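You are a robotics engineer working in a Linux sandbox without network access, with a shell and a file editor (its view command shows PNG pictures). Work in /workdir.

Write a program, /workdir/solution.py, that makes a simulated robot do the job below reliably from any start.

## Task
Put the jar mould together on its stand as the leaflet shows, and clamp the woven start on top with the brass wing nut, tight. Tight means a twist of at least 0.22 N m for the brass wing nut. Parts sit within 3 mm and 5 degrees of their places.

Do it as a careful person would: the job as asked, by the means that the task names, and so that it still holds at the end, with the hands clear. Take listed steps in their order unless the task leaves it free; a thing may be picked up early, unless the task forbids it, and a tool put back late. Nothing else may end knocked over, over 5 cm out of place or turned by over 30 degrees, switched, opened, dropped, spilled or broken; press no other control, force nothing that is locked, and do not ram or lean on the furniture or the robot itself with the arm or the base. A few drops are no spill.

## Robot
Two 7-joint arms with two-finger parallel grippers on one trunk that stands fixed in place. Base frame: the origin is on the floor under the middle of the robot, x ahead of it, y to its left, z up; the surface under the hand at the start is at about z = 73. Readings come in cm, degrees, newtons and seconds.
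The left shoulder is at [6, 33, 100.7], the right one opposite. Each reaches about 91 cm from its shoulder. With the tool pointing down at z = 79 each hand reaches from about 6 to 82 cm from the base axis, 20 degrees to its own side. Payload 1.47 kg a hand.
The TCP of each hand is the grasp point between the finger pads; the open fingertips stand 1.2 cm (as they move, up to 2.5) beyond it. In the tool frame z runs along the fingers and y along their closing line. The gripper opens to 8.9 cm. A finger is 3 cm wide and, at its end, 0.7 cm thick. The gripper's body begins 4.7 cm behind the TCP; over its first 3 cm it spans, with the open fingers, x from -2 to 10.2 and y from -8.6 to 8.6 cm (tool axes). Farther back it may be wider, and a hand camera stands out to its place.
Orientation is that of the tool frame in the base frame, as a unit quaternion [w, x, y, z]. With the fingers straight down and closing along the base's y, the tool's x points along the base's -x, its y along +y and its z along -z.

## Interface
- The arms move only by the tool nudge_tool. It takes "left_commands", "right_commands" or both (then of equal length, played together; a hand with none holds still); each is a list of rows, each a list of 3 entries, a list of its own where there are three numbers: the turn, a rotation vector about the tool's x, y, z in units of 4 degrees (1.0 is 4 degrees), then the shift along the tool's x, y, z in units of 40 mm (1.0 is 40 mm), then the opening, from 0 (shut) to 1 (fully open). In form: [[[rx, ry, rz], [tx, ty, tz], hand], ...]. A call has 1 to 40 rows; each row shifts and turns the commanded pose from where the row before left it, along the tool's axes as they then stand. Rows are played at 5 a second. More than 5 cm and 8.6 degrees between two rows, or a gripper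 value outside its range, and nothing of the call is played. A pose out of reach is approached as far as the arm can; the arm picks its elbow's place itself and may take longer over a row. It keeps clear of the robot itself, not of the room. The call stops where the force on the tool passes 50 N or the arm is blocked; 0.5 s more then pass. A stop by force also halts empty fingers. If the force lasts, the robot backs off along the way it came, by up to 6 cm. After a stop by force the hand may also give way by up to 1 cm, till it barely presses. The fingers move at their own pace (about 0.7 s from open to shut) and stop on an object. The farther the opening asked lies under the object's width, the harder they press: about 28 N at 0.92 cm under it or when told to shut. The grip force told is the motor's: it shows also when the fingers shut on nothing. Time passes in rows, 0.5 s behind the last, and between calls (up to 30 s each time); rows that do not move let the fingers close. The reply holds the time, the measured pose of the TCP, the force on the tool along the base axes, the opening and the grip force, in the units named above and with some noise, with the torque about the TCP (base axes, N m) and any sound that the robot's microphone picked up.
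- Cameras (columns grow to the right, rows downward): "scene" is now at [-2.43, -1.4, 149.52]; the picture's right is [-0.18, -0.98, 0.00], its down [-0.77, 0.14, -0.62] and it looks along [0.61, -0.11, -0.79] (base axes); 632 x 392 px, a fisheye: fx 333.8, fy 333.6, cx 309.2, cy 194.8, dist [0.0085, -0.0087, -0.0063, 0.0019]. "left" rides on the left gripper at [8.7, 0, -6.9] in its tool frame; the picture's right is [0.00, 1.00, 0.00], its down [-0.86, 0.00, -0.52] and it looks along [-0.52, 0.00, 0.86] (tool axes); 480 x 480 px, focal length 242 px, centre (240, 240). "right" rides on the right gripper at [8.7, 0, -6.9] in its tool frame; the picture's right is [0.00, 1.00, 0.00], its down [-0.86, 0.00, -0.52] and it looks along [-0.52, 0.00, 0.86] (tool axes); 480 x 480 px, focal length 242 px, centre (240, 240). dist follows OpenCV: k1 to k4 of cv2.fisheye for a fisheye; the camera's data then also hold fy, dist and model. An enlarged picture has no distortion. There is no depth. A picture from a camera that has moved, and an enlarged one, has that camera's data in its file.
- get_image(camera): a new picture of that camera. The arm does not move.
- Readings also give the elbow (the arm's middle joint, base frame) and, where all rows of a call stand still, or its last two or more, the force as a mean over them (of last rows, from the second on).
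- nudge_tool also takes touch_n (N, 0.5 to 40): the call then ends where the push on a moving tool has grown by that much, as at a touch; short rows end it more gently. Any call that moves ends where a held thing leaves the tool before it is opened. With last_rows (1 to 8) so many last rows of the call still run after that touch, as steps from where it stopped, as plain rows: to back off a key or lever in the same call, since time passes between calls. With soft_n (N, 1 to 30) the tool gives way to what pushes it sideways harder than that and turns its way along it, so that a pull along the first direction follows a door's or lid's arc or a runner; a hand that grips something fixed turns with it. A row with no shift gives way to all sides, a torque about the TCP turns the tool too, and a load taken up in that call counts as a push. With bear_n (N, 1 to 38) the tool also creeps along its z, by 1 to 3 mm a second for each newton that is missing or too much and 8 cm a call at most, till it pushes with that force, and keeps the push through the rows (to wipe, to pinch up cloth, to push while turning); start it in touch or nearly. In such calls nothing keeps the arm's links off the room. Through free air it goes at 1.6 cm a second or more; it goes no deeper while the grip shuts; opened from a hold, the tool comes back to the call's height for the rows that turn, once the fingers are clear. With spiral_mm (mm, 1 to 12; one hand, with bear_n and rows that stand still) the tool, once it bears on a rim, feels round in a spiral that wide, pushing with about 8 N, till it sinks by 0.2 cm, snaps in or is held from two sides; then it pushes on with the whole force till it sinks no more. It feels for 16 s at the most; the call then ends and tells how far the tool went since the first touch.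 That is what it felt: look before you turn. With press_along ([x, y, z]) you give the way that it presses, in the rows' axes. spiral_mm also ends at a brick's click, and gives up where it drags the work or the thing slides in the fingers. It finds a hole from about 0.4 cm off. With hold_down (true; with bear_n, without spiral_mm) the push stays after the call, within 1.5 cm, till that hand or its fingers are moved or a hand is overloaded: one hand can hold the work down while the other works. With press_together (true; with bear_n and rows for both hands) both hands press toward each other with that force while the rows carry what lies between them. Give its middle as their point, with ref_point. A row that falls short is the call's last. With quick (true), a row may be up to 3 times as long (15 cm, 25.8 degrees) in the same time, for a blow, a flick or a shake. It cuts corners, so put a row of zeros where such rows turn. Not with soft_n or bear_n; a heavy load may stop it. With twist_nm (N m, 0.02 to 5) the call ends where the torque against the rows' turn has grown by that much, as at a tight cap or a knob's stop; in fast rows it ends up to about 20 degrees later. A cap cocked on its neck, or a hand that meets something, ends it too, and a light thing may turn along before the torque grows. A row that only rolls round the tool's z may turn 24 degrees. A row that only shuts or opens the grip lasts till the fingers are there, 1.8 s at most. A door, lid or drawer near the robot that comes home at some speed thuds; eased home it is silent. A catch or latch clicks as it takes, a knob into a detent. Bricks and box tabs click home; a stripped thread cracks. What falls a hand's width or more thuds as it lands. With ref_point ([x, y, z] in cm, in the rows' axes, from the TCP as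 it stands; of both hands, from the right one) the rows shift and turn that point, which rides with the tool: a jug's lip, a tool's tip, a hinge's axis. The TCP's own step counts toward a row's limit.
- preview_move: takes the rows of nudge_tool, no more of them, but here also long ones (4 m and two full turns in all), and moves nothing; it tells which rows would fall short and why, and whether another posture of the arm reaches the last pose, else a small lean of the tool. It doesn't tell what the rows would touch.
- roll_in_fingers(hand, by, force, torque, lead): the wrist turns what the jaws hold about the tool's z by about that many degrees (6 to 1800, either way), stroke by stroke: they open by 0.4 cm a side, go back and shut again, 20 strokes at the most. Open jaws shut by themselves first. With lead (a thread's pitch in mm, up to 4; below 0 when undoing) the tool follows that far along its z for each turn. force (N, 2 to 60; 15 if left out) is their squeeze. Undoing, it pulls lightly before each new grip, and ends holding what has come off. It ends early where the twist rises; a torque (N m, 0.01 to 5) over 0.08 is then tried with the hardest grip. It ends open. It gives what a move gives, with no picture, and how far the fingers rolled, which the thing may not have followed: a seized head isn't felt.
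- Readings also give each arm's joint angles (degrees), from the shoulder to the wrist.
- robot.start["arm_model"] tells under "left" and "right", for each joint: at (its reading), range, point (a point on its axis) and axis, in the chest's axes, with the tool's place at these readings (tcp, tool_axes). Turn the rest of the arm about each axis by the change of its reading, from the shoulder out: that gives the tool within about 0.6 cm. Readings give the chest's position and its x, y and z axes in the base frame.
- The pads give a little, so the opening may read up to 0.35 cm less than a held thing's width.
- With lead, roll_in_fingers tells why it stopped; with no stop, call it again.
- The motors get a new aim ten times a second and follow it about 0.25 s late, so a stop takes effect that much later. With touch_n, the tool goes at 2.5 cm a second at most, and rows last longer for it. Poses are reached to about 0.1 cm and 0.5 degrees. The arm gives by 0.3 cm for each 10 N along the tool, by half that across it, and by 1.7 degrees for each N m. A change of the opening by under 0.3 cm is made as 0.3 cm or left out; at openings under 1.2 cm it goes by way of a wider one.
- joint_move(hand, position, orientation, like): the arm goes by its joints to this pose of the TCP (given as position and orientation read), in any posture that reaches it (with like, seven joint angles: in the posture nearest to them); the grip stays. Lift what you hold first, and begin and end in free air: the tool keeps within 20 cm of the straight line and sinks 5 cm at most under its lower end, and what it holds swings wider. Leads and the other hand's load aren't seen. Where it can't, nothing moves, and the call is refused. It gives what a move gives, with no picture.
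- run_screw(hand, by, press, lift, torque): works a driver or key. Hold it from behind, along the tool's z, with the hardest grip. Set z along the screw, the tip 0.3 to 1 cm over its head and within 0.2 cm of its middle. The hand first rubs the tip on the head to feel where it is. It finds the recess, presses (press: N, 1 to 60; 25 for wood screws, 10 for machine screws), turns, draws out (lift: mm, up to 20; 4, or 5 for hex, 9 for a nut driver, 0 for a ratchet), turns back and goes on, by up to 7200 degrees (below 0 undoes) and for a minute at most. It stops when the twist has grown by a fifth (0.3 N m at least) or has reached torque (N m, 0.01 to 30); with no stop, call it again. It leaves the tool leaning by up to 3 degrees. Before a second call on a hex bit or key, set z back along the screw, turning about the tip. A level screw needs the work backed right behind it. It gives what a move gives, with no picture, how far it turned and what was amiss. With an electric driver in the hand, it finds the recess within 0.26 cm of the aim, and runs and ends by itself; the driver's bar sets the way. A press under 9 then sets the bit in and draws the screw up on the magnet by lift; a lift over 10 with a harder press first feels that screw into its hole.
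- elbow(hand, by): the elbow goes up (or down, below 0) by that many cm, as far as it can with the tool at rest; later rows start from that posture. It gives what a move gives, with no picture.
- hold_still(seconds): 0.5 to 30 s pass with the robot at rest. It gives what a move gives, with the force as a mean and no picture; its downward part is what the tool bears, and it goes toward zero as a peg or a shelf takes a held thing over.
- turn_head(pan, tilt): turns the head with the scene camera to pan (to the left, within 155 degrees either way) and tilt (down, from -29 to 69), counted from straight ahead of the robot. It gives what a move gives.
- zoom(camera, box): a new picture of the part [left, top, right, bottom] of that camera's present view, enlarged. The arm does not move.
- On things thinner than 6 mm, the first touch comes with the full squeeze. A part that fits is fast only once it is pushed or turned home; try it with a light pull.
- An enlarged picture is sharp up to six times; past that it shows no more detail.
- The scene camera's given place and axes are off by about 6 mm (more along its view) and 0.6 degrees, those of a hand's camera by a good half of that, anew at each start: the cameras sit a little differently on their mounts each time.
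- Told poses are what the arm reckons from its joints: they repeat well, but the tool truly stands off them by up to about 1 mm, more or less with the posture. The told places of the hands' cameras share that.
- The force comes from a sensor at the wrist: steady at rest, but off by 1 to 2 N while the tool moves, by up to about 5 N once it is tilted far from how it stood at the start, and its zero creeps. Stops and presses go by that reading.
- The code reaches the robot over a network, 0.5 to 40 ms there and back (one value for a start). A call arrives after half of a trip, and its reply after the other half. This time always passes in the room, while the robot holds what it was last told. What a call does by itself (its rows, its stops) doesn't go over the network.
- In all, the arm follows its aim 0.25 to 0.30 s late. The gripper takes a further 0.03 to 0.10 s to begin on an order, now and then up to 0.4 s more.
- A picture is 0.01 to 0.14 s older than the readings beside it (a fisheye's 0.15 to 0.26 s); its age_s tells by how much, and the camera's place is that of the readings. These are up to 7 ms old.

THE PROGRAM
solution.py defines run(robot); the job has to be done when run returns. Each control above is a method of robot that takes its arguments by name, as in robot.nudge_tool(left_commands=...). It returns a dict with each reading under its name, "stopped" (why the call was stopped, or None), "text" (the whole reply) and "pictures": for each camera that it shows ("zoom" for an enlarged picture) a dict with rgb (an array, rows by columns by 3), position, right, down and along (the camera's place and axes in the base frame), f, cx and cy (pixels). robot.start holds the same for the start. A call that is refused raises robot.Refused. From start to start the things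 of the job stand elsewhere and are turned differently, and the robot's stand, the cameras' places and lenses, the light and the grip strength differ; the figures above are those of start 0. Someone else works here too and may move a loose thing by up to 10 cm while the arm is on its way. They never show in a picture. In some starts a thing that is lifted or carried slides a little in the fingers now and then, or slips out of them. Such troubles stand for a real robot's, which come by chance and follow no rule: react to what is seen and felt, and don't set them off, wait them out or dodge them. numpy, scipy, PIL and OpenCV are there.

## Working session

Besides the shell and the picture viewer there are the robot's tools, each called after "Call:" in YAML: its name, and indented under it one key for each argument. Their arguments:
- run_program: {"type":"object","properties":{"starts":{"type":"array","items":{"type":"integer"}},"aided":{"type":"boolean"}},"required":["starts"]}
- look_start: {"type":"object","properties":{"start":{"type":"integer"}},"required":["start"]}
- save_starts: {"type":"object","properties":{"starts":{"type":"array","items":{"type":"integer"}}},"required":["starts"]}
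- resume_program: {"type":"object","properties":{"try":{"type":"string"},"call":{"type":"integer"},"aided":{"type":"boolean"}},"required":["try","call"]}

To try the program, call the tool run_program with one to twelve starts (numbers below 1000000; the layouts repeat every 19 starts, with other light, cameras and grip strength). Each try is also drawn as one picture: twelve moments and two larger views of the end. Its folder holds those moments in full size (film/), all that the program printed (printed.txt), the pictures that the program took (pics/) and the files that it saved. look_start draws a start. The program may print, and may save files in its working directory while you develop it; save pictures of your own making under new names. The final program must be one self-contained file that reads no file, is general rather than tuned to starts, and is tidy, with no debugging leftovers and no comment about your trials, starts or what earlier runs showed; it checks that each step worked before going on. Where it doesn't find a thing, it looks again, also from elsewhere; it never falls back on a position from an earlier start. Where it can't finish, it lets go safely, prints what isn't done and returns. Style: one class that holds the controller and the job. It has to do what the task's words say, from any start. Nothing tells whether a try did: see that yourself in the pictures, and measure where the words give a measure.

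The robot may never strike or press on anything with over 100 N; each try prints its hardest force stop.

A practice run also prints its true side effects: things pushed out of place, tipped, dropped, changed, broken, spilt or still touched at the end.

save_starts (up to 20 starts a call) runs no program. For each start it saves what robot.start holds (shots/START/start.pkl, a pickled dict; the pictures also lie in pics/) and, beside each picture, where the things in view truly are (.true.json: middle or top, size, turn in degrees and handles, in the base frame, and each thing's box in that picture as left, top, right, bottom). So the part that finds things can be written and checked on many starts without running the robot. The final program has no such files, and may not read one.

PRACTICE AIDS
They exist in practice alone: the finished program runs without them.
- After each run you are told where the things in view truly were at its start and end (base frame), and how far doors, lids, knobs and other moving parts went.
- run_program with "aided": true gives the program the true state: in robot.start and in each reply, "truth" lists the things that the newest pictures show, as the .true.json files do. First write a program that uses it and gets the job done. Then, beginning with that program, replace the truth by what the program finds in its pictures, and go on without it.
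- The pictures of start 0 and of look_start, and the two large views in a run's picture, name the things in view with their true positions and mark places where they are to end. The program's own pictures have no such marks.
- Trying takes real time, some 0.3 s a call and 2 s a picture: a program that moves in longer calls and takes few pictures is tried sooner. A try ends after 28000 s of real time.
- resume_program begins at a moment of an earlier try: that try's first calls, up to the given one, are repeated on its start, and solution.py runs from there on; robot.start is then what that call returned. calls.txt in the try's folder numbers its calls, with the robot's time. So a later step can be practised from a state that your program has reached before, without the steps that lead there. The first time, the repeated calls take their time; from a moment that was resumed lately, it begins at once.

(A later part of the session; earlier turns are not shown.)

```bash
cd /workdir && cat src/b_vision.py
```

```text
# ---------------------------------------------------------------- pictures

# Brightness and two differences of colour; the colours count more, so that shadows count less.
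CHANNELS = np.array([[.33, .33, .33], [1, -1, 0], [0, .7, -.7]], np.float32)


def make_view(picture, camera, mount, error, fingers):
    """A picture made ready for matching. error is the camera's correction in its mount's axes."""
    rgb = picture['rgb'].astype(np.float32)
    logs = np.log(cv2.GaussianBlur(rgb, (0, 0), 1.5) + 6)
    tint = logs[..., :2] - logs[..., 1:]
    green = (tint[..., 0] < -0.08) & (tint[..., 1] > -0.05)
    table = np.median(tint[green], axis=0) if green.mean() > 0.01 else np.array([-0.25, 0.12])
    return Record(image=cv2.GaussianBlur(np.sqrt(rgb) @ CHANNELS.T, (0, 0), 0.8), tint=tint - table,
                  told=camera_pose(picture), f=picture['f'], size=np.array(rgb.shape[1::-1]),
                  middle=np.array([picture['cx'], picture['cy']]), camera=camera, mount=mount,
                  error=error, nudge=np.zeros(6), fingers=fingers, likeness={})


def camera_pose(picture):
    return frame(*(np.array(picture[key], float) for key in ('right', 'down', 'along', 'position')))


def eye_of(view):
    error = view.error + view.nudge
    return view.mount @ pose(error[:3], error[3:]) @ inv(view.mount) @ view.told


def project(view, points):
    local = apply(inv(eye_of(view)), points)
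    return view.middle + view.f * local[..., :2] / np.maximum(local[..., 2:], 0.5)


def ray_point(view, pixels, z):
    """Where the rays through pixels are at the height z."""
    eye = eye_of(view)
    rays = (pixels - view.middle) / view.f @ eye[:3, :2].T + eye[:3, 2]
    return eye[:3, 3] + rays * (z - eye[2, 3]) / np.minimum(rays[..., 2:], -0.05)


def pixels_per_cm(view, point):
    return view.f / max(apply(inv(eye_of(view)), point)[2], 1)


def in_picture(view, pixels):
    return ((pixels > 3) & (pixels < view.size - 4)).all(-1)


def most_central(views, point):
    return min(views, key=lambda view: norm(project(view, point) / view.size - 0.5))


def sample(image, pixels):
    return cv2.remap(image, pixels.astype(np.float32), None, cv2.INTER_LINEAR,
                     borderMode=cv2.BORDER_REPLICATE)


def likeness(kind, view, point):
    """How like a kind each pixel looks, from 0 to 1: by its colour or, if it has none, its stripes."""
    if kind.name not in view.likeness:
        if kind.colour is None:
            window = np.ones((int(0.8 * pixels_per_cm(view, point)) | 1,) * 2)
            light, dark = (cv2.morphologyEx(view.image[..., 0], operation, window)
                           for operation in (cv2.MORPH_CLOSE, cv2.MORPH_OPEN))
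            amount = (7.5 - 10 * dark / (light + 1)).clip(0, 1)
        else:
            off = (view.tint - view.tint.clip(*np.transpose(kind.colour))) / 0.05
            amount = np.exp(-0.5 * dot(off, off))
        view.likeness[kind.name] = amount.astype(np.float32)
    return view.likeness[kind.name]


def shows_table(view, points):
    """At which points a view shows the bare table."""
    pixels = project(view, points)
    return in_picture(view, pixels) & (abs(sample(view.tint, pixels)).max(-1) < 0.12)


def in_sight(thing, points, eye, others):
    """Which of these points of a thing none of the others hides from the eye."""
    seen = np.ones(len(points), bool)
    line = centre_of(thing) - eye
    for other in others:
        aside = centre_of(other) - eye
        aside -= line * np.clip(aside @ line / (line @ line), 0, 1)
        if other is not thing and norm(aside) < other.kind.radius + thing.kind.radius:
            local = apply(inv(other.pose), np.vstack([eye, points]))
            for body in other.kind.bodies:
                seen &= ~hides(body, local[1:], local[0], other.kind.radius / 60)
    return seen


def facing(kind, points, eye):
    """Which of these points the thing itself does not hide, all in its own frame."""
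    return ~np.any([hides(body, points, eye, 0.02) for body in kind.bodies], axis=0)


def outline(thing, view, others, count):
    """About so many points on the edges that a thing shows in a view."""
    kind, eye = thing.kind, eye_of(view)[:3, 3]
    local = apply(inv(thing.pose), eye)
    sight = local - kind.ends[:, 0]
    one, other = dot(kind.one, sight) > 0, dot(kind.other, sight) > 0
    rims, creases = kind.ends[one != other], kind.ends[one & other & (dot(kind.one, kind.other) < .8)]
    ends = np.vstack([creases, rims, kind.lines])
    along = ends[:, 1] - ends[:, 0]
    total = np.cumsum(norm(along, axis=1))
    marks = (np.arange(count) + 0.5) * total[-1] / count
    which = np.searchsorted(total, marks)
    points = ends[which, 1] - unit(along[which]) * (total[which] - marks)[:, None]
    shown = facing(kind, points, local)
    points, which = apply(thing.pose, points[shown]), which[shown]
    planes = unit(np.cross(along[which] @ thing.pose[:3, :3].T, points - eye))
    pixels, beside = project(view, np.array([points, points + 0.01 * planes]))
    ahead = unit(project(view, points + 0.01 * along[which] @ thing.pose[:3, :3].T) - pixels)
    normals = ahead[:, ::-1] * (1, -1)
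    seen = in_picture(view, pixels) & in_sight(thing, points, eye, others + view.fingers)
    planes *= 0.01 / (dot(beside - pixels, normals)[:, None] + 1e-9)
    return Record(points=points[seen], pixels=pixels[seen], normals=normals[seen], planes=planes[seen],
                  weights=np.where(which[seen] < len(creases), 0.4, 1.0),
                  share=seen.sum() / max(len(seen), 1))


def skin_pixels(thing, view, others):
    """Pixels on the surface that a thing shows in a view."""
    kind, eye = thing.kind, eye_of(view)[:3, 3]
    points = kind.skin[::len(kind.skin) // 120 + 1]
    points = apply(thing.pose, points[facing(kind, points, apply(inv(thing.pose), eye))])
    pixels = project(view, points)
    return pixels[in_picture(view, pixels) & in_sight(thing, points, eye, others + view.fingers)]


def edge_offsets(view, edges, reach):
    """How many pixels across each edge point the picture has an edge, and where it has one."""
    steps = np.arange(-reach - 1.5, reach + 1.6, 0.5)
    across = edges.pixels[:, None] + steps[:, None] * edges.normals[:, None]
    tangents = edges.normals[:, None, ::-1] * (1, -1)
    profiles = sum(sample(view.image, across + side * tangents) for side in (-1.5, 0, 1.5)) / 3
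    slopes = norm(profiles[:, 2:] - profiles[:, :-2], axis=2)
    before, here, after, steps = slopes[:, :-2], slopes[:, 1:-1], slopes[:, 2:], steps[2:-2]
    peaks = (here >= before) & (here > after) & (here > 0.14)
    best = (peaks * np.minimum(here, 0.8) * np.exp(-(steps / reach) ** 2)).argmax(1)
    chosen = np.arange(len(best)), best
    bend = (before - 2 * here + after)[chosen] - 1e-9
    return steps[best] + 0.25 * (before - after)[chosen] / bend, peaks[chosen]


def quality(thing, view, others, trust=0.0, share=0.4):
    """How well a view bears out a thing's pose and, as far as that is not trusted, its colour; 0 to 1.

    A view that shows less than this share of the thing's edges counts for less.
    """
    edges, skin = outline(thing, view, others, 240), skin_pixels(thing, view, others)
    if len(edges.pixels) < 12:
        return 0.0
    near = max(1.2, thing.kind.radius * pixels_per_cm(view, centre_of(thing)) / 70)
    offsets, found = edge_offsets(view, edges, 2 * near)
    support = np.average(found & (abs(offsets) < near), weights=edges.weights)
    colour = sample(likeness(thing.kind, view, centre_of(thing)), skin[None]).mean() if len(skin) > 3 else 1
    return np.prod(np.minimum(1, [support / thing.kind.clarity, trust + colour / thing.kind.fill,
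                                  edges.share / share]))


def belief(thing, shift, turn, axes=np.eye(4)):
    """That a thing is where it is thought to be, give or take so much along and about these axes."""
    spread = np.concatenate([np.broadcast_to(shift, 3), np.broadcast_to(turn, 3)])
    both = np.kron(np.eye(2), axes[:3, :3])
    return Record(thing=thing, pose=thing.pose, firmness=both @ np.diag(spread ** -2.0) @ both.T)


def fit(beliefs, views, others, shares=(0.1, 0.05, 0.025, 0.012), wobble=0.001, cameras=()):
    """Moves things onto the edges in the views, looking less far for an edge in each round.

    Each view's own camera may shift and turn by about wobble, and the named cameras' errors are
    worked out as well.
    """
    corrections = [view.nudge for view in views]
    corrections += [next(v.error for v in views if v.camera == camera) for camera in cameras]
    spreads = [wobble] * len(views) + [0.6] * len(cameras)
    count = len(beliefs) + len(corrections)
    slots = [slice(6 * i, 6 * i + 6) for i in range(count)]
    for share in shares:
        rows, offsets, widths = [np.zeros((0, 6 * count))], [[]], [[]]
        for view in views:
            for slot, thing in zip(slots, (b.thing for b in beliefs)):
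                size = thing.kind.radius * pixels_per_cm(view, centre_of(thing))
                edges = outline(thing, view, others, int(np.clip(3 * size, 60, 400)))
                if len(edges.pixels) < 6:
                    continue
                reach = np.clip(share * size, 1.5 + 25 * share, 2 + 160 * share)
                offset, found = edge_offsets(view, edges, reach)
                points, planes = edges.points[found], edges.planes[found]
                planes = planes / dot(planes, planes)[:, None]
                row = np.zeros((len(points), 6 * count))
                row[:, slot] = np.c_[planes, np.radians(np.cross(points - centre_of(thing), planes))]
                axes, lever = view.mount[:3, :3], points - view.mount[:3, 3]
                for other, correction in zip(slots[len(beliefs):], corrections):
                    if correction is view.nudge or correction is view.error:
                        row[:, other] = -np.c_[planes @ axes, np.radians(np.cross(lever, planes)) @ axes]
                rows.append(row)
                offsets.append(offset[found])
                widths.append(np.full(len(points), reach / 3))
        rows, offsets, widths = map(np.concatenate, (rows, offsets, widths))
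        firmness, drift = np.zeros((6 * count, 6 * count)), np.zeros(6 * count)
        for slot, b in zip(slots, beliefs):
            firmness[slot, slot] = b.firmness
            drift[slot] = np.r_[centre_of(b.thing) - apply(b.pose, b.thing.kind.centre),
                                turn_between(b.pose, b.thing.pose)]
        for slot, correction, spread in zip(slots[len(beliefs):], corrections, spreads):
            firmness[slot, slot], drift[slot] = np.eye(6) / spread ** 2, correction
        step = np.zeros(6 * count)
        for _ in range(5):
            weights = 0.25 / (widths ** 2 + (offsets - rows @ step) ** 2)
            step = np.linalg.solve(rows.T @ (rows * weights[:, None]) + firmness,
                                   rows.T @ (weights * offsets) - firmness @ drift)
        for slot, thing in zip(slots, (b.thing for b in beliefs)):
            thing.pose = moved(turned(thing.pose, step[slot][3:], centre_of(thing)), step[slot][:3])
        for slot, correction in zip(slots[len(beliefs):], corrections):
            correction += step[slot]


def edge_maps(view, middle, half, scale):
    """Around a pixel, at a reduced scale: how clear an edge runs in each of eight directions."""
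    steps = np.arange(-half, half + 1) / scale
    pixels = middle + np.stack(np.meshgrid(steps, steps), -1)
    image = sample(cv2.GaussianBlur(view.image, (0, 0), 0.45 / scale), pixels)
    down, right = np.gradient(image, axis=(0, 1))
    total = dot(down, down) + dot(right, right) + 0.18 ** 2
    maps = []
    for cos, sin, _ in map(heading, np.arange(8) * 22.5):
        slope = cos * right + sin * down
        clear = (dot(slope, slope) / total).astype(np.float32) ** 3
        maps.append(cv2.GaussianBlur(cv2.dilate(clear, np.ones((2, 2))), (0, 0), 1.0))
    return np.array(maps) - 0.7 * np.mean(maps, axis=0), pixels


def map_windows(maps, pixels, layers, reach):
    """For points given from the maps' middle, the maps' values at every shift within reach."""
    windows = sliding_window_view(maps, (2 * reach + 1,) * 2, axis=(1, 2))
    u, v = np.clip(np.round(pixels + maps.shape[1] // 2 - reach), 0, windows.shape[1] - 1).astype(int).T
    return windows[layers, v, u]


def directions(normals):
    return np.round(np.degrees(np.arctan2(normals[:, 1], normals[:, 0])) / 22.5).astype(int) % 8


def match(kind, poses, view, others, within):
    """Slides each pose sideways, within so many cm, to where it suits a view best; best first."""
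    centre = np.mean([apply(T, kind.centre) for T in poses], axis=0)
    middle, per_cm = project(view, centre), pixels_per_cm(view, centre)
    scale = min(1.0, 36 / (kind.radius * per_cm))
    reach = int(within * per_cm * scale) + 1
    maps, pixels = edge_maps(view, middle, reach + int(1.5 * kind.radius * per_cm * scale), scale)
    colour = sample(likeness(kind, view, centre), pixels)[None]
    matches = []
    for T in poses:
        thing = Record(kind=kind, pose=T)
        edges, skin = outline(thing, view, others, 110), skin_pixels(thing, view, others)
        if len(edges.pixels) < 10 or len(skin) < 4:
            continue
        scores = map_windows(maps, (edges.pixels - middle) * scale, directions(edges.normals), reach)
        scores = np.tensordot(edges.weights, scores, 1) / (edges.weights.sum() + 8)
        scores += 2 * kind.fill ** 2 * map_windows(colour, (skin - middle) * scale, 0, reach).mean(0)
        shift = (np.array(np.unravel_index(scores.argmax(), scores.shape))[::-1] - reach) / scale
        old = centre_of(thing)
        new = ray_point(view, project(view, old) + shift, old[2])
        matches.append((scores.max(), moved(T, new - old)))
    return sorted(matches, key=lambda m: -m[0])


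def line_up(view, things):
    """Turns a view's camera until the things' edges fall on the picture's, all at once."""
    edges = [outline(thing, view, things, 120) for thing in things]
    pixels, normals = (np.vstack([getattr(e, key) for e in edges]) for key in ('pixels', 'normals'))
    scale, reach = min(1, 240 / view.f), 24
    maps, _ = edge_maps(view, view.size / 2, reach + int(view.size.max() * scale / 2), scale)
    scores = map_windows(maps, (pixels - view.size / 2) * scale, directions(normals), reach).sum(0)
    down, right = (np.array(np.unravel_index(scores.argmax(), scores.shape)) - reach) / scale
    view.nudge[3:] += np.degrees([down / view.f, -right / view.f, 0])


def coloured_spots(kind, view, others, area, count):
    """The pixels over an area around which a view shows most of a kind's colour, unexplained."""
    table = area.corners[:, 2].mean()
    middle = ray_point(view, view.size / 2, table + 2)
    amount = likeness(kind, view, middle).copy()
    for other in [other for other in others if looks_alike(kind, other.kind)] + view.fingers:
        for body in other.kind.bodies:
            pixels = project(view, apply(other.pose, body.corners)).clip(-3000, 3000)
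            hull = cv2.convexHull(pixels.round().astype(np.int32))
            cv2.polylines(cv2.fillConvexPoly(amount, hull, 0), [hull], True, 0, 7)
    amount = cv2.resize(amount, None, fx=.25, fy=.25, interpolation=cv2.INTER_AREA)
    pixels = 4 * np.stack(np.indices(amount.shape)[::-1], -1) + 1.5
    amount *= inside(area, ray_point(view, pixels, table))
    size = kind.radius * pixels_per_cm(view, middle)
    amount, spots = cv2.GaussianBlur(amount, (0, 0), size / 7), []
    for _ in range(count):
        _, most, _, (column, row) = cv2.minMaxLoc(amount)
        if most < 0.03:
            break
        spots.append(pixels[row, column])
        cv2.circle(amount, (column, row), int(size / 4) + 1, 0, -1)
    return spots


def looks_alike(kind, other):
    return (other is LEAFLET or other.colour is kind.colour
            or {kind.colour, other.colour} == {WOOD, REDWOOD})


def bare_table(views, table):
    """A grid of places on the table, and which of them the views show bare."""
    places = np.moveaxis(np.mgrid[10:110, -90:90, table:table + 0.5][..., 0], 0, -1)
    bare = np.any([shows_table(view, places) for view in views], axis=0).astype(np.uint8)
    _, patches = cv2.connectedComponents(cv2.morphologyEx(bare, cv2.MORPH_OPEN, np.ones((3, 3))))
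    return places, patches == np.bincount(patches[bare > 0], minlength=2)[1:].argmax() + 1


def clashes(thing, others):
    """Whether a thing would be in the same place as one of the others."""
    centre, kind = centre_of(thing), thing.kind
    sunk = np.zeros(len(kind.cloud), bool)
    for other in others:
        if other.kind.colour is kind.colour and norm(centre_of(other) - centre) < 1.2:
            return True
        if norm(centre_of(other) - centre) < other.kind.radius + kind.radius:
            points = apply(inv(other.pose) @ thing.pose, kind.cloud)
            sunk |= np.any([inside(body, points, 0.7) for body in other.kind.bodies], axis=0)
    return sunk.mean() > 0.15


def sightings(kind, view, others, places, poses, within, tries=4):
    """Fits of a kind near these places (on what it would rest), each with its quality; best first."""
    matches = []
    for place in places:
        around = [moved(T, place - apply(T, kind.centre) * (1, 1, 0)) for T in poses]
        matches += match(kind, around, view, others, within)[:tries]
    found = []
    for _, T in sorted(matches, key=lambda m: -m[0])[:3 * tries]:
        thing = Record(kind=kind, pose=T)
        fit([belief(thing, (2, 2, 0.6), (4, 4, 10))], [view], others)
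        if not clashes(thing, others):
            found.append((quality(thing, view, others), thing.pose))
    return sorted(found, key=lambda f: -f[0])


def landing(view, pixel, maps, height):
    """Where the ray through a pixel first comes within a height of whatever stands there."""
    ray = np.linspace(ray_point(view, pixel, maps.min() + 22), ray_point(view, pixel, maps.min()), 200)
    return ray[np.argmax(room(maps, 0, ray) < height)]


def in_depth(kind, T, view, other_view, others):
    """Slides a pose along one view's line of sight to where it suits another view."""
    centre = apply(T, kind.centre)
    ray = unit(centre - eye_of(view)[:3, 3])
    for _, slid in match(kind, [T], other_view, others, 5):
        point = apply(slid, kind.centre)
        other_ray = unit(point - eye_of(other_view)[:3, 3])
        across = ray - other_ray * (ray @ other_ray)
        return moved(T, ray * ((point - centre) @ across) / (across @ across + 0.01))
    return T


def tipped(kind, T):
    """The pose tipped about its middle in many directions, by less and by more."""
    turns = unit(patch((-1, -1, -1), (1, 1, 1), 3))
    return [turned(T, angle * turn, apply(T, kind.centre)) for angle in (11, 24) for turn in turns]
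```

```bash
cd /workdir && cat src/c_arm.py
```

```text
# ---------------------------------------------------------------- the arms and the room they need

SIDE = {'left': 1, 'right': -1}
OTHER = {'left': 'right', 'right': 'left'}
SHOULDER = {hand: np.array([6, 33 * side, 100.7]) for hand, side in SIDE.items()}
WRIST_BACK, WRIST_OFFSET, ARM_LENGTH = 24.7, 7.6, 64.9
MOST_TILT, MOST_ROLL = 92, 158
STAND_OFF = 1.5           # how far from a part the fingertips come to rest
HAND_CAMERA = frame(Y, (-0.857, 0, -0.515), (-0.515, 0, 0.857), (8.7, 0, -6.9))    # in the tool frame

CELL = 0.2
MAP_CORNER, MAP_SHAPE = np.array([0, -100]), (600, 1000)
LEEWAYS = ((0, -0.06), (0.6, 0.6), (1.2, 1.4), (2.4, 3.0))    # sideways and upward, by level

HAND_BODY = surface([box((-2.2, 3.2), (-5.2, 5.2), (-16, -4.7)), box((-5.5, -2), (-1.5, 1.5), (-12.5, -8)),
                     box((8, 11), (-1.4, 1.4), (-10, -6.4)), box((3, 8), (-.5, .5), (-12, -9)),
                     lathe((4, -22), (4, -16))], 1.8)


def tip_reach(gap):
    """How far the fingertips stand beyond the TCP; they swing forward as they shut."""
    return np.sqrt(5.5 ** 2 - (np.asarray(gap) / 2 - 0.9) ** 2) - 3.0


def finger_points(gap, width):
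    """Points, in the tool frame, on the room that the fingers sweep in shutting from gap to width."""
    tip, inner, outer = tip_reach(width), width / 2 + 0.1, gap / 2
    section = [(inner, tip), ((inner + outer) / 2 + 0.35, tip), (outer + 0.7, tip),
               (inner, tip - 1.2), (outer + 1.3, tip - 1.2), (outer + 1.3, tip - 2.8),
               (outer + 1.3, tip - 4.4)]
    knuckle, elbow = 5.5 + 0.35 * gap, -3.6 - 0.37 * gap
    linkage = [(knuckle, elbow), ((knuckle + outer + 1.3) / 2, (elbow + tip - 4.4) / 2)]
    return np.array([(x, side * y, z) for side in (-1, 1)
                     for xs, corners in ((np.linspace(-1.55, 1.55, 6), section), ((-1, 1), linkage))
                     for x in xs for y, z in corners])


def finger_things(tool, gap):
    """The fingers as things that hide others from the hand's camera."""
    things = []
    for side in (-1, 1):
        inner, outer = side * gap / 2, side * (gap / 2 + 1.4)
        bodies = [box((-1.7, 1.7), (inner, outer), (-5, tip_reach(gap) + 0.1)),
                  box((-1.3, 1.3), (inner, side * 9), (-7, -2.5)),
                  box((-2, 3.3), (0, side * 9), (-9, -4.6))]
        things.append(Record(pose=tool, kind=Record(bodies=bodies, centre=np.zeros(3), radius=5.0)))
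    return things


def arm_state(hand, at, axis):
    """For tool places and directions: how many cm of reach are left, and the forearm's direction."""
    out = at - WRIST_BACK * axis - SHOULDER[hand]
    along = dot(out, axis)
    across = norm(out - along[..., None] * axis, axis=-1)
    spare = ARM_LENGTH - np.hypot(across - WRIST_OFFSET, along)
    elbow = np.sqrt(spare.clip(0, 30))[..., None] * np.array([0, 2.8 * SIDE[hand], 3.0])
    return spare, unit(out - elbow)


def coordinates(hand, T):
    """Place, lean and roll of a tool. The roll is 0 in the middle of the last joint's range."""
    axis = T[..., :3, 2]
    _, forearm = arm_state(hand, T[..., :3, 3], axis)
    roll = -np.degrees(np.arctan2(dot(forearm, T[..., :3, 1]), dot(forearm, T[..., :3, 0])))
    lean = unit(axis[..., :2]) * np.radians(angle_between(axis, -Z))[..., None]
    return np.concatenate([T[..., :3, 3], lean, roll[..., None]], -1)


def tool_at(hand, c):
    """The tool poses with these coordinates."""
    tilt = norm(c[..., 3:5], axis=-1, keepdims=True)
    axis = np.concatenate([np.sin(tilt) * unit(c[..., 3:5]), -np.cos(tilt)], -1)
    _, forearm = arm_state(hand, c[..., :3], axis)
    sideways, roll = unit(np.cross(axis, forearm)), np.radians(c[..., 5:])
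    x = np.cos(roll) * np.cross(sideways, axis) + np.sin(roll) * sideways
    return frame(x, np.cross(axis, x), axis, c[..., :3])


def distance(a, b):
    """About how far the hand's outer parts move between two sets of coordinates."""
    change = a - b
    return norm(change[..., :3], axis=-1) + 15 * norm(change[..., 3:5], axis=-1) + 0.15 * abs(change[..., 5])


def between(a, b, step):
    return np.linspace(a, b, int(distance(a, b) / step) + 2)[1:]


def strain(hand, T, least_spare=0.8):
    """What tool poses cost the arm; infinite where it cannot take them."""
    at, axis = T[..., :3, 3], T[..., :3, 2]
    spare, forearm = arm_state(hand, at, axis)
    tilt, bend = angle_between(axis, -Z), angle_between(axis, forearm)
    roll, wrist = abs(coordinates(hand, T)[..., 5]), at - WRIST_BACK * axis
    apart = norm(wrist - SHOULDER[OTHER[hand]], axis=-1)
    cost = ((tilt / 32) ** 2 + 0.3 * (3 - spare).clip(0) + (roll - 120).clip(0) / 30
            + (45 - bend).clip(0) / 10 + (bend - 125).clip(0) / 10 + (45 - apart).clip(0) / 5)
    able = ((spare > least_spare) & (spare < 47) & (tilt < MOST_TILT) & (roll < MOST_ROLL)
            & (bend > 22) & (wrist[..., 0] > 14) & (apart > 30))
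    return np.where(able, cost, np.inf)


def raise_map(heights, T, body):
    """Raises a height map to the top of a solid."""
    corners = (apply(T, body.corners)[:, :2] - MAP_CORNER) / CELL
    low = corners.min(0).clip(0, MAP_SHAPE).astype(int)
    high = (corners.max(0) + 2).clip(0, MAP_SHAPE).astype(int)
    window = slice(low[0], high[0]), slice(low[1], high[1])
    cells = np.moveaxis(np.mgrid[window], 0, -1) * CELL + MAP_CORNER
    planes = body.planes @ inv(T)
    rise = np.where(abs(planes[:, 2]) < 1e-6, 1e-6, planes[:, 2])
    level = -(cells @ planes[:, :2].T + planes[:, 3]) / rise
    top, bottom = level[..., rise > 0].min(-1), level[..., rise < 0].max(-1)
    heights[window] = np.maximum(heights[window], np.where(top >= bottom, top, 0))


def height_maps(things, table):
    """The height of whatever stands at each place, widened and raised by each level's leeway."""
    heights, maps = np.full(MAP_SHAPE, table, np.float32), []
    for level, (sideways, upward) in enumerate(LEEWAYS):
        for thing in things if level < 2 else ():
            for body in thing.kind.guards if level else thing.kind.bodies:
                raise_map(heights, thing.pose, body)
        disc = cv2.getStructuringElement(cv2.MORPH_ELLIPSE, (2 * round(sideways / CELL) + 1,) * 2)
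        maps.append(cv2.dilate(heights, disc) + upward)
    return np.array(maps)


def room(maps, level, points):
    """How high points are over a level's map."""
    cells = ((points[..., :2] - MAP_CORNER) / CELL + 0.5).clip(0, np.subtract(MAP_SHAPE, 1)).astype(int)
    return points[..., 2] - maps[level, cells[..., 0], cells[..., 1]]


def least_room(maps, level, poses, points):
    """For each of a stack of poses, the least room under a set of points that rides with it."""
    to_cells = np.diag([1 / CELL, 1 / CELL, 1, 1])[:3] @ pose((*(CELL / 2 - MAP_CORNER), 0))
    rows = np.swapaxes(to_cells @ poses, 0, 1).astype(np.float32)
    i, j, z = rows @ np.c_[points, np.ones(len(points))].T.astype(np.float32)
    cells = i.clip(0, MAP_SHAPE[0] - 1).astype(np.int32) + np.int32(MAP_SHAPE[0] * level)[..., None]
    cells = cells * MAP_SHAPE[1] + j.clip(0, MAP_SHAPE[1] - 1).astype(np.int32)
    return (z - maps.take(cells)).min(1)


def is_free(maps, level, hand, tools, points):
    """For a stack of tool poses: whether these points of fingers and load, the hand and the arm have room."""
    level = np.broadcast_to(level, len(tools))
    free = least_room(maps, level, tools, points) > 0
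    left = np.flatnonzero(free)
    for chunk in np.array_split(left, len(left) // 300 + 1):
        T = tools[chunk]
        _, forearm = arm_state(hand, T[:, :3, 3], T[:, :3, 2])
        link = unit(forearm - dot(forearm, T[:, :3, 2])[:, None] * T[:, :3, 2])
        wrist = apply(T, -WRIST_BACK * Z)
        arm = np.stack([wrist - offset * link - back * forearm for offset, back in (
            (0, 0), (4, 0), (8, 0), (8, 4), (8, 8), (8, 12), (8, 16))], 1)
        free[chunk] = ((least_room(maps, level[chunk].clip(1), T, HAND_BODY) > 0)
                       & (room(maps, 3, arm).min(1) > 4))
    return free


def waypoints(ends):
    """Coordinates that a route may pass: round each end, and scattered between the ends."""
    chance, count = np.random.default_rng(0), 700
    around = np.vstack([ring(5, z, range(0, 360, 45)) for z in (1, 5)]
                       + [z * Z for z in (2, 5, 9, 14, 20)])
    progress = chance.uniform(-0.15, 1.15, (count, 1)) + np.outer(chance.normal(0, 0.3, count),
                                                                  (0, 0, 0, 1, 1, 1))
    scatter = chance.normal(0, (9, 9, 7, 0.1, 0.1, 8), (count, 6)) * chance.uniform(0.1, 1.3, (count, 1))
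    scatter[:, 2] = abs(scatter[:, 2])
    return np.vstack([end + np.c_[around, 0 * around] for end in ends]
                     + [ends[0] + progress.clip(0, 1) * (ends[1] - ends[0]) + scatter])


def route_with_leeway(maps, hand, start, goal, gap, load, wish):
    """Closely spaced tool poses from start to goal, or None.

    Away from its ends the route keeps the leeway of the level wished for. A load is carried low.
    """
    ends, points = coordinates(hand, np.array([start, goal])), np.vstack([finger_points(gap, gap), load])
    levels = [is_free(maps, np.arange(4), hand, np.array([T] * 4), points).sum() - 1 for T in (start, goal)]

    def passable(c):
        tools, near = tool_at(hand, c), distance(c[:, None], ends)
        level = (levels + near / 4.5).min(1).clip(0, wish).astype(int)
        able = np.isfinite(strain(hand, tools, 0.4)) | (near[:, 0] < 5)
        return able & (is_free(maps, level, hand, tools, points) | (near.min(1) < 0.8))

    nodes = waypoints(ends)
    nodes = np.vstack([ends[0], nodes[passable(nodes)][:250], ends[1]])
    lengths = distance(nodes[:, None], nodes) + 3
    if len(load):
        height = least_room(maps, np.zeros(len(nodes)), tool_at(hand, nodes), load)
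        lengths *= 1 + (height[:, None] + height).clip(0) / 40
    ahead, cost, came_from = 1.4 * lengths[-1], np.full(len(nodes), np.inf), {}
    cost[0], lengths[:, 0] = 0, np.inf
    for _ in range(2500):
        offers = cost[:, None] + lengths + ahead
        i, j = np.unravel_index(offers.argmin(), offers.shape)
        if np.isinf(offers[i, j]):
            break
        if all(passable(between(nodes[i], nodes[j], step)).all() for step in (3.0, 0.8)):
            cost[j], came_from[j] = cost[i] + lengths[i, j], i
            lengths[:, j] = np.inf
        elif j < len(nodes) - 1:
            ahead[j] += 3
        lengths[i, j] = np.inf
        if np.isfinite(cost[-1]):
            legs = []
            while j:
                legs.insert(0, between(nodes[came_from[j]], nodes[j], 2.6))
                j = came_from[j]
            return tool_at(hand, np.vstack([part for leg in legs for part in (leg, leg[-1])]))
    return None


def find_route(maps, hand, start, goal, gap, load):
    """A route with ample leeway if there is one, else one with little, else None."""
    routes = (route_with_leeway(maps, hand, start, goal, gap, load, wish)
              for wish in (2 if len(load) else 3, 1))
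    return next((route for route in routes if route is not None), None)


def rows_through(start, poses, opening, step, turn):
    """Rows for nudge_tool that lead from a pose through others in straight lines."""
    rows = []
    for goal in poses:
        shift, rotation = goal[:3, 3] - start[:3, 3], turn_between(start, goal)
        count = int(max(norm(shift) / step, norm(rotation) / turn)) + 1
        for k in range(count):
            axes = pose(turn=rotation * k / count)[:3, :3] @ start[:3, :3]
            rows.append([(rotation @ axes / count / 4).tolist(), (shift @ axes / count / 4).tolist(),
                         float(opening)])
        start = goal
    return rows


# ---------------------------------------------------------------- grips

def list_grips(kind):
    """All the sound ways to hold a kind of part, as tool poses in the part's frame, with their costs.

    Grips that differ only in place form a group; the more alike two groups, the nearer their numbers.
    """
    cloud, found = surface(kind.bodies, 0.2), []
    asides, depths = (a.ravel() for a in np.meshgrid(np.arange(-2, 3) * 0.55, np.arange(0.07, 1.7, 0.13)))
    for family, way in enumerate(kind.pinches):
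        middle, tip = way.points.mean(0), tip_reach(way.width)
        sag = kind.weight * np.cross(way.closing, cloud.mean(0) - middle)
        leans = (10, 20, 30, 45, 58, 75, 90) + (105, 120, 135, 155) * way.all_needed
        for lean in (0, *leans, *np.negative(leans)):
            approach = apply(pose(turn=lean * way.closing), -Y if way.closing[2] else -Z)
            base = frame(np.cross(way.closing, approach), way.closing, approach, middle)
            points, contacts = apply(inv(base), cloud), apply(inv(base), way.points)
            across = abs(points[:, 1])
            beside = points[(across > way.width / 2 + 0.12) & (across < way.gap / 2 + 1.4)]
            for aside, depth in zip(asides, depths):
                inward = np.minimum(1.45 - abs(contacts[:, 0] - aside), depth - contacts[:, 2])
                covered = (np.min if way.all_needed else np.mean)((0.3 + 1.6 * inward).clip(0, 1))
                blocked = ((abs(beside[:, 0] - aside) < 1.62) & (beside[:, 2] < depth + 0.1)).any()
                if covered < 0.3 or blocked or points[:, 2].min() < depth - tip - 4.2:
                    continue
                cost = (way.cost + 4 * (1 - covered) ** 2 + 10 * (way.all_needed and covered < 0.75)
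                        + 0.15 * abs(aside) + 0.1 * abs(depth - 0.8))
                within = points[(abs(points[:, 0] - aside) < 2) & (across < way.gap / 2 + 1)]
                for flipped in (0, 1) if kind.symmetry == 1 or middle[1] else (0,):
                    found.append(dict(
                        tool=base @ pose((aside, 0, depth - tip), 180 * flipped * Z), cost=cost, sag=sag,
                        width=way.width, gap=way.gap, squeeze=way.squeeze, depth=depth - within[:, 2].min(),
                        group=2000 * family + 5 * lean + flipped, plain=not (family or lean or aside)))
    return Record(**{key: np.array([grip[key] for grip in found]) for key in found[0]})


def twins(kind, T):
    """The poses in which a part looks the same as in this one."""
    return np.array([T @ pose(turn=a * Z) for a in np.arange(kind.symmetry) * 360 / kind.symmetry])


def grip_costs(maps, hand, grips, poses, manner):
    """What it costs to have each grip on a part in each of these poses; by grip and pose.

    The hand must be able to come and go along its axis, and to take the part along its way. The
    part's weight should not swing it round between the pads.
    """
    costs = strain(hand, poses @ grips.tool[:, None]) + (grips.sag @ poses[:, 2, :3].T / 3) ** 2
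    for width, gap in np.unique(np.c_[grips.width, grips.gap], axis=0):
        fingers = finger_points(gap, width) * (1.1, 1, 1)
        rows, columns = np.nonzero(np.isfinite(costs) & (grips.width[:, None] == width))
        tools = poses[columns] @ grips.tool[rows]
        back = -tools[:, :3, 2] * (grips.depth[rows, None] + STAND_OFF)
        shifts = [manner.slack * Z + share * back for share in (0, 0.5, 1)]
        shifts += [offset_from(poses[columns], offset) for offset in manner.way]
        cost = costs[rows, columns]
        for shift in shifts:
            left = np.flatnonzero(np.isfinite(cost))
            T = moved(tools[left], shift[left])
            cost[left] = np.where(is_free(maps, 0, hand, T, fingers),
                                  np.maximum(cost[left], strain(hand, T)), np.inf)
        for level in (0, 1):
            cost += 0.4 * (least_room(maps, level, tools, fingers) < 0)
        costs[rows, columns] = cost
    return costs


def offset_from(T, offset):
    """A step of a part's way in base axes: so far along the part's x, and so high."""
    return offset[0] * T[..., :3, 0] + offset[1] * Z


def lift_from(maps, part):
    """How far up a part has to go to be clear of what it stands in."""
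    return max(2.5, 0.8 - room(maps, 0, apply(part.pose, part.kind.cloud)).min())


def best_of_groups(grips, costs):
    """Which grip of each sort is the cheapest."""
    order = np.argsort(costs)
    order = order[np.isfinite(costs[order])]
    return order[np.unique(grips.group[order], return_index=True)[1]]
```

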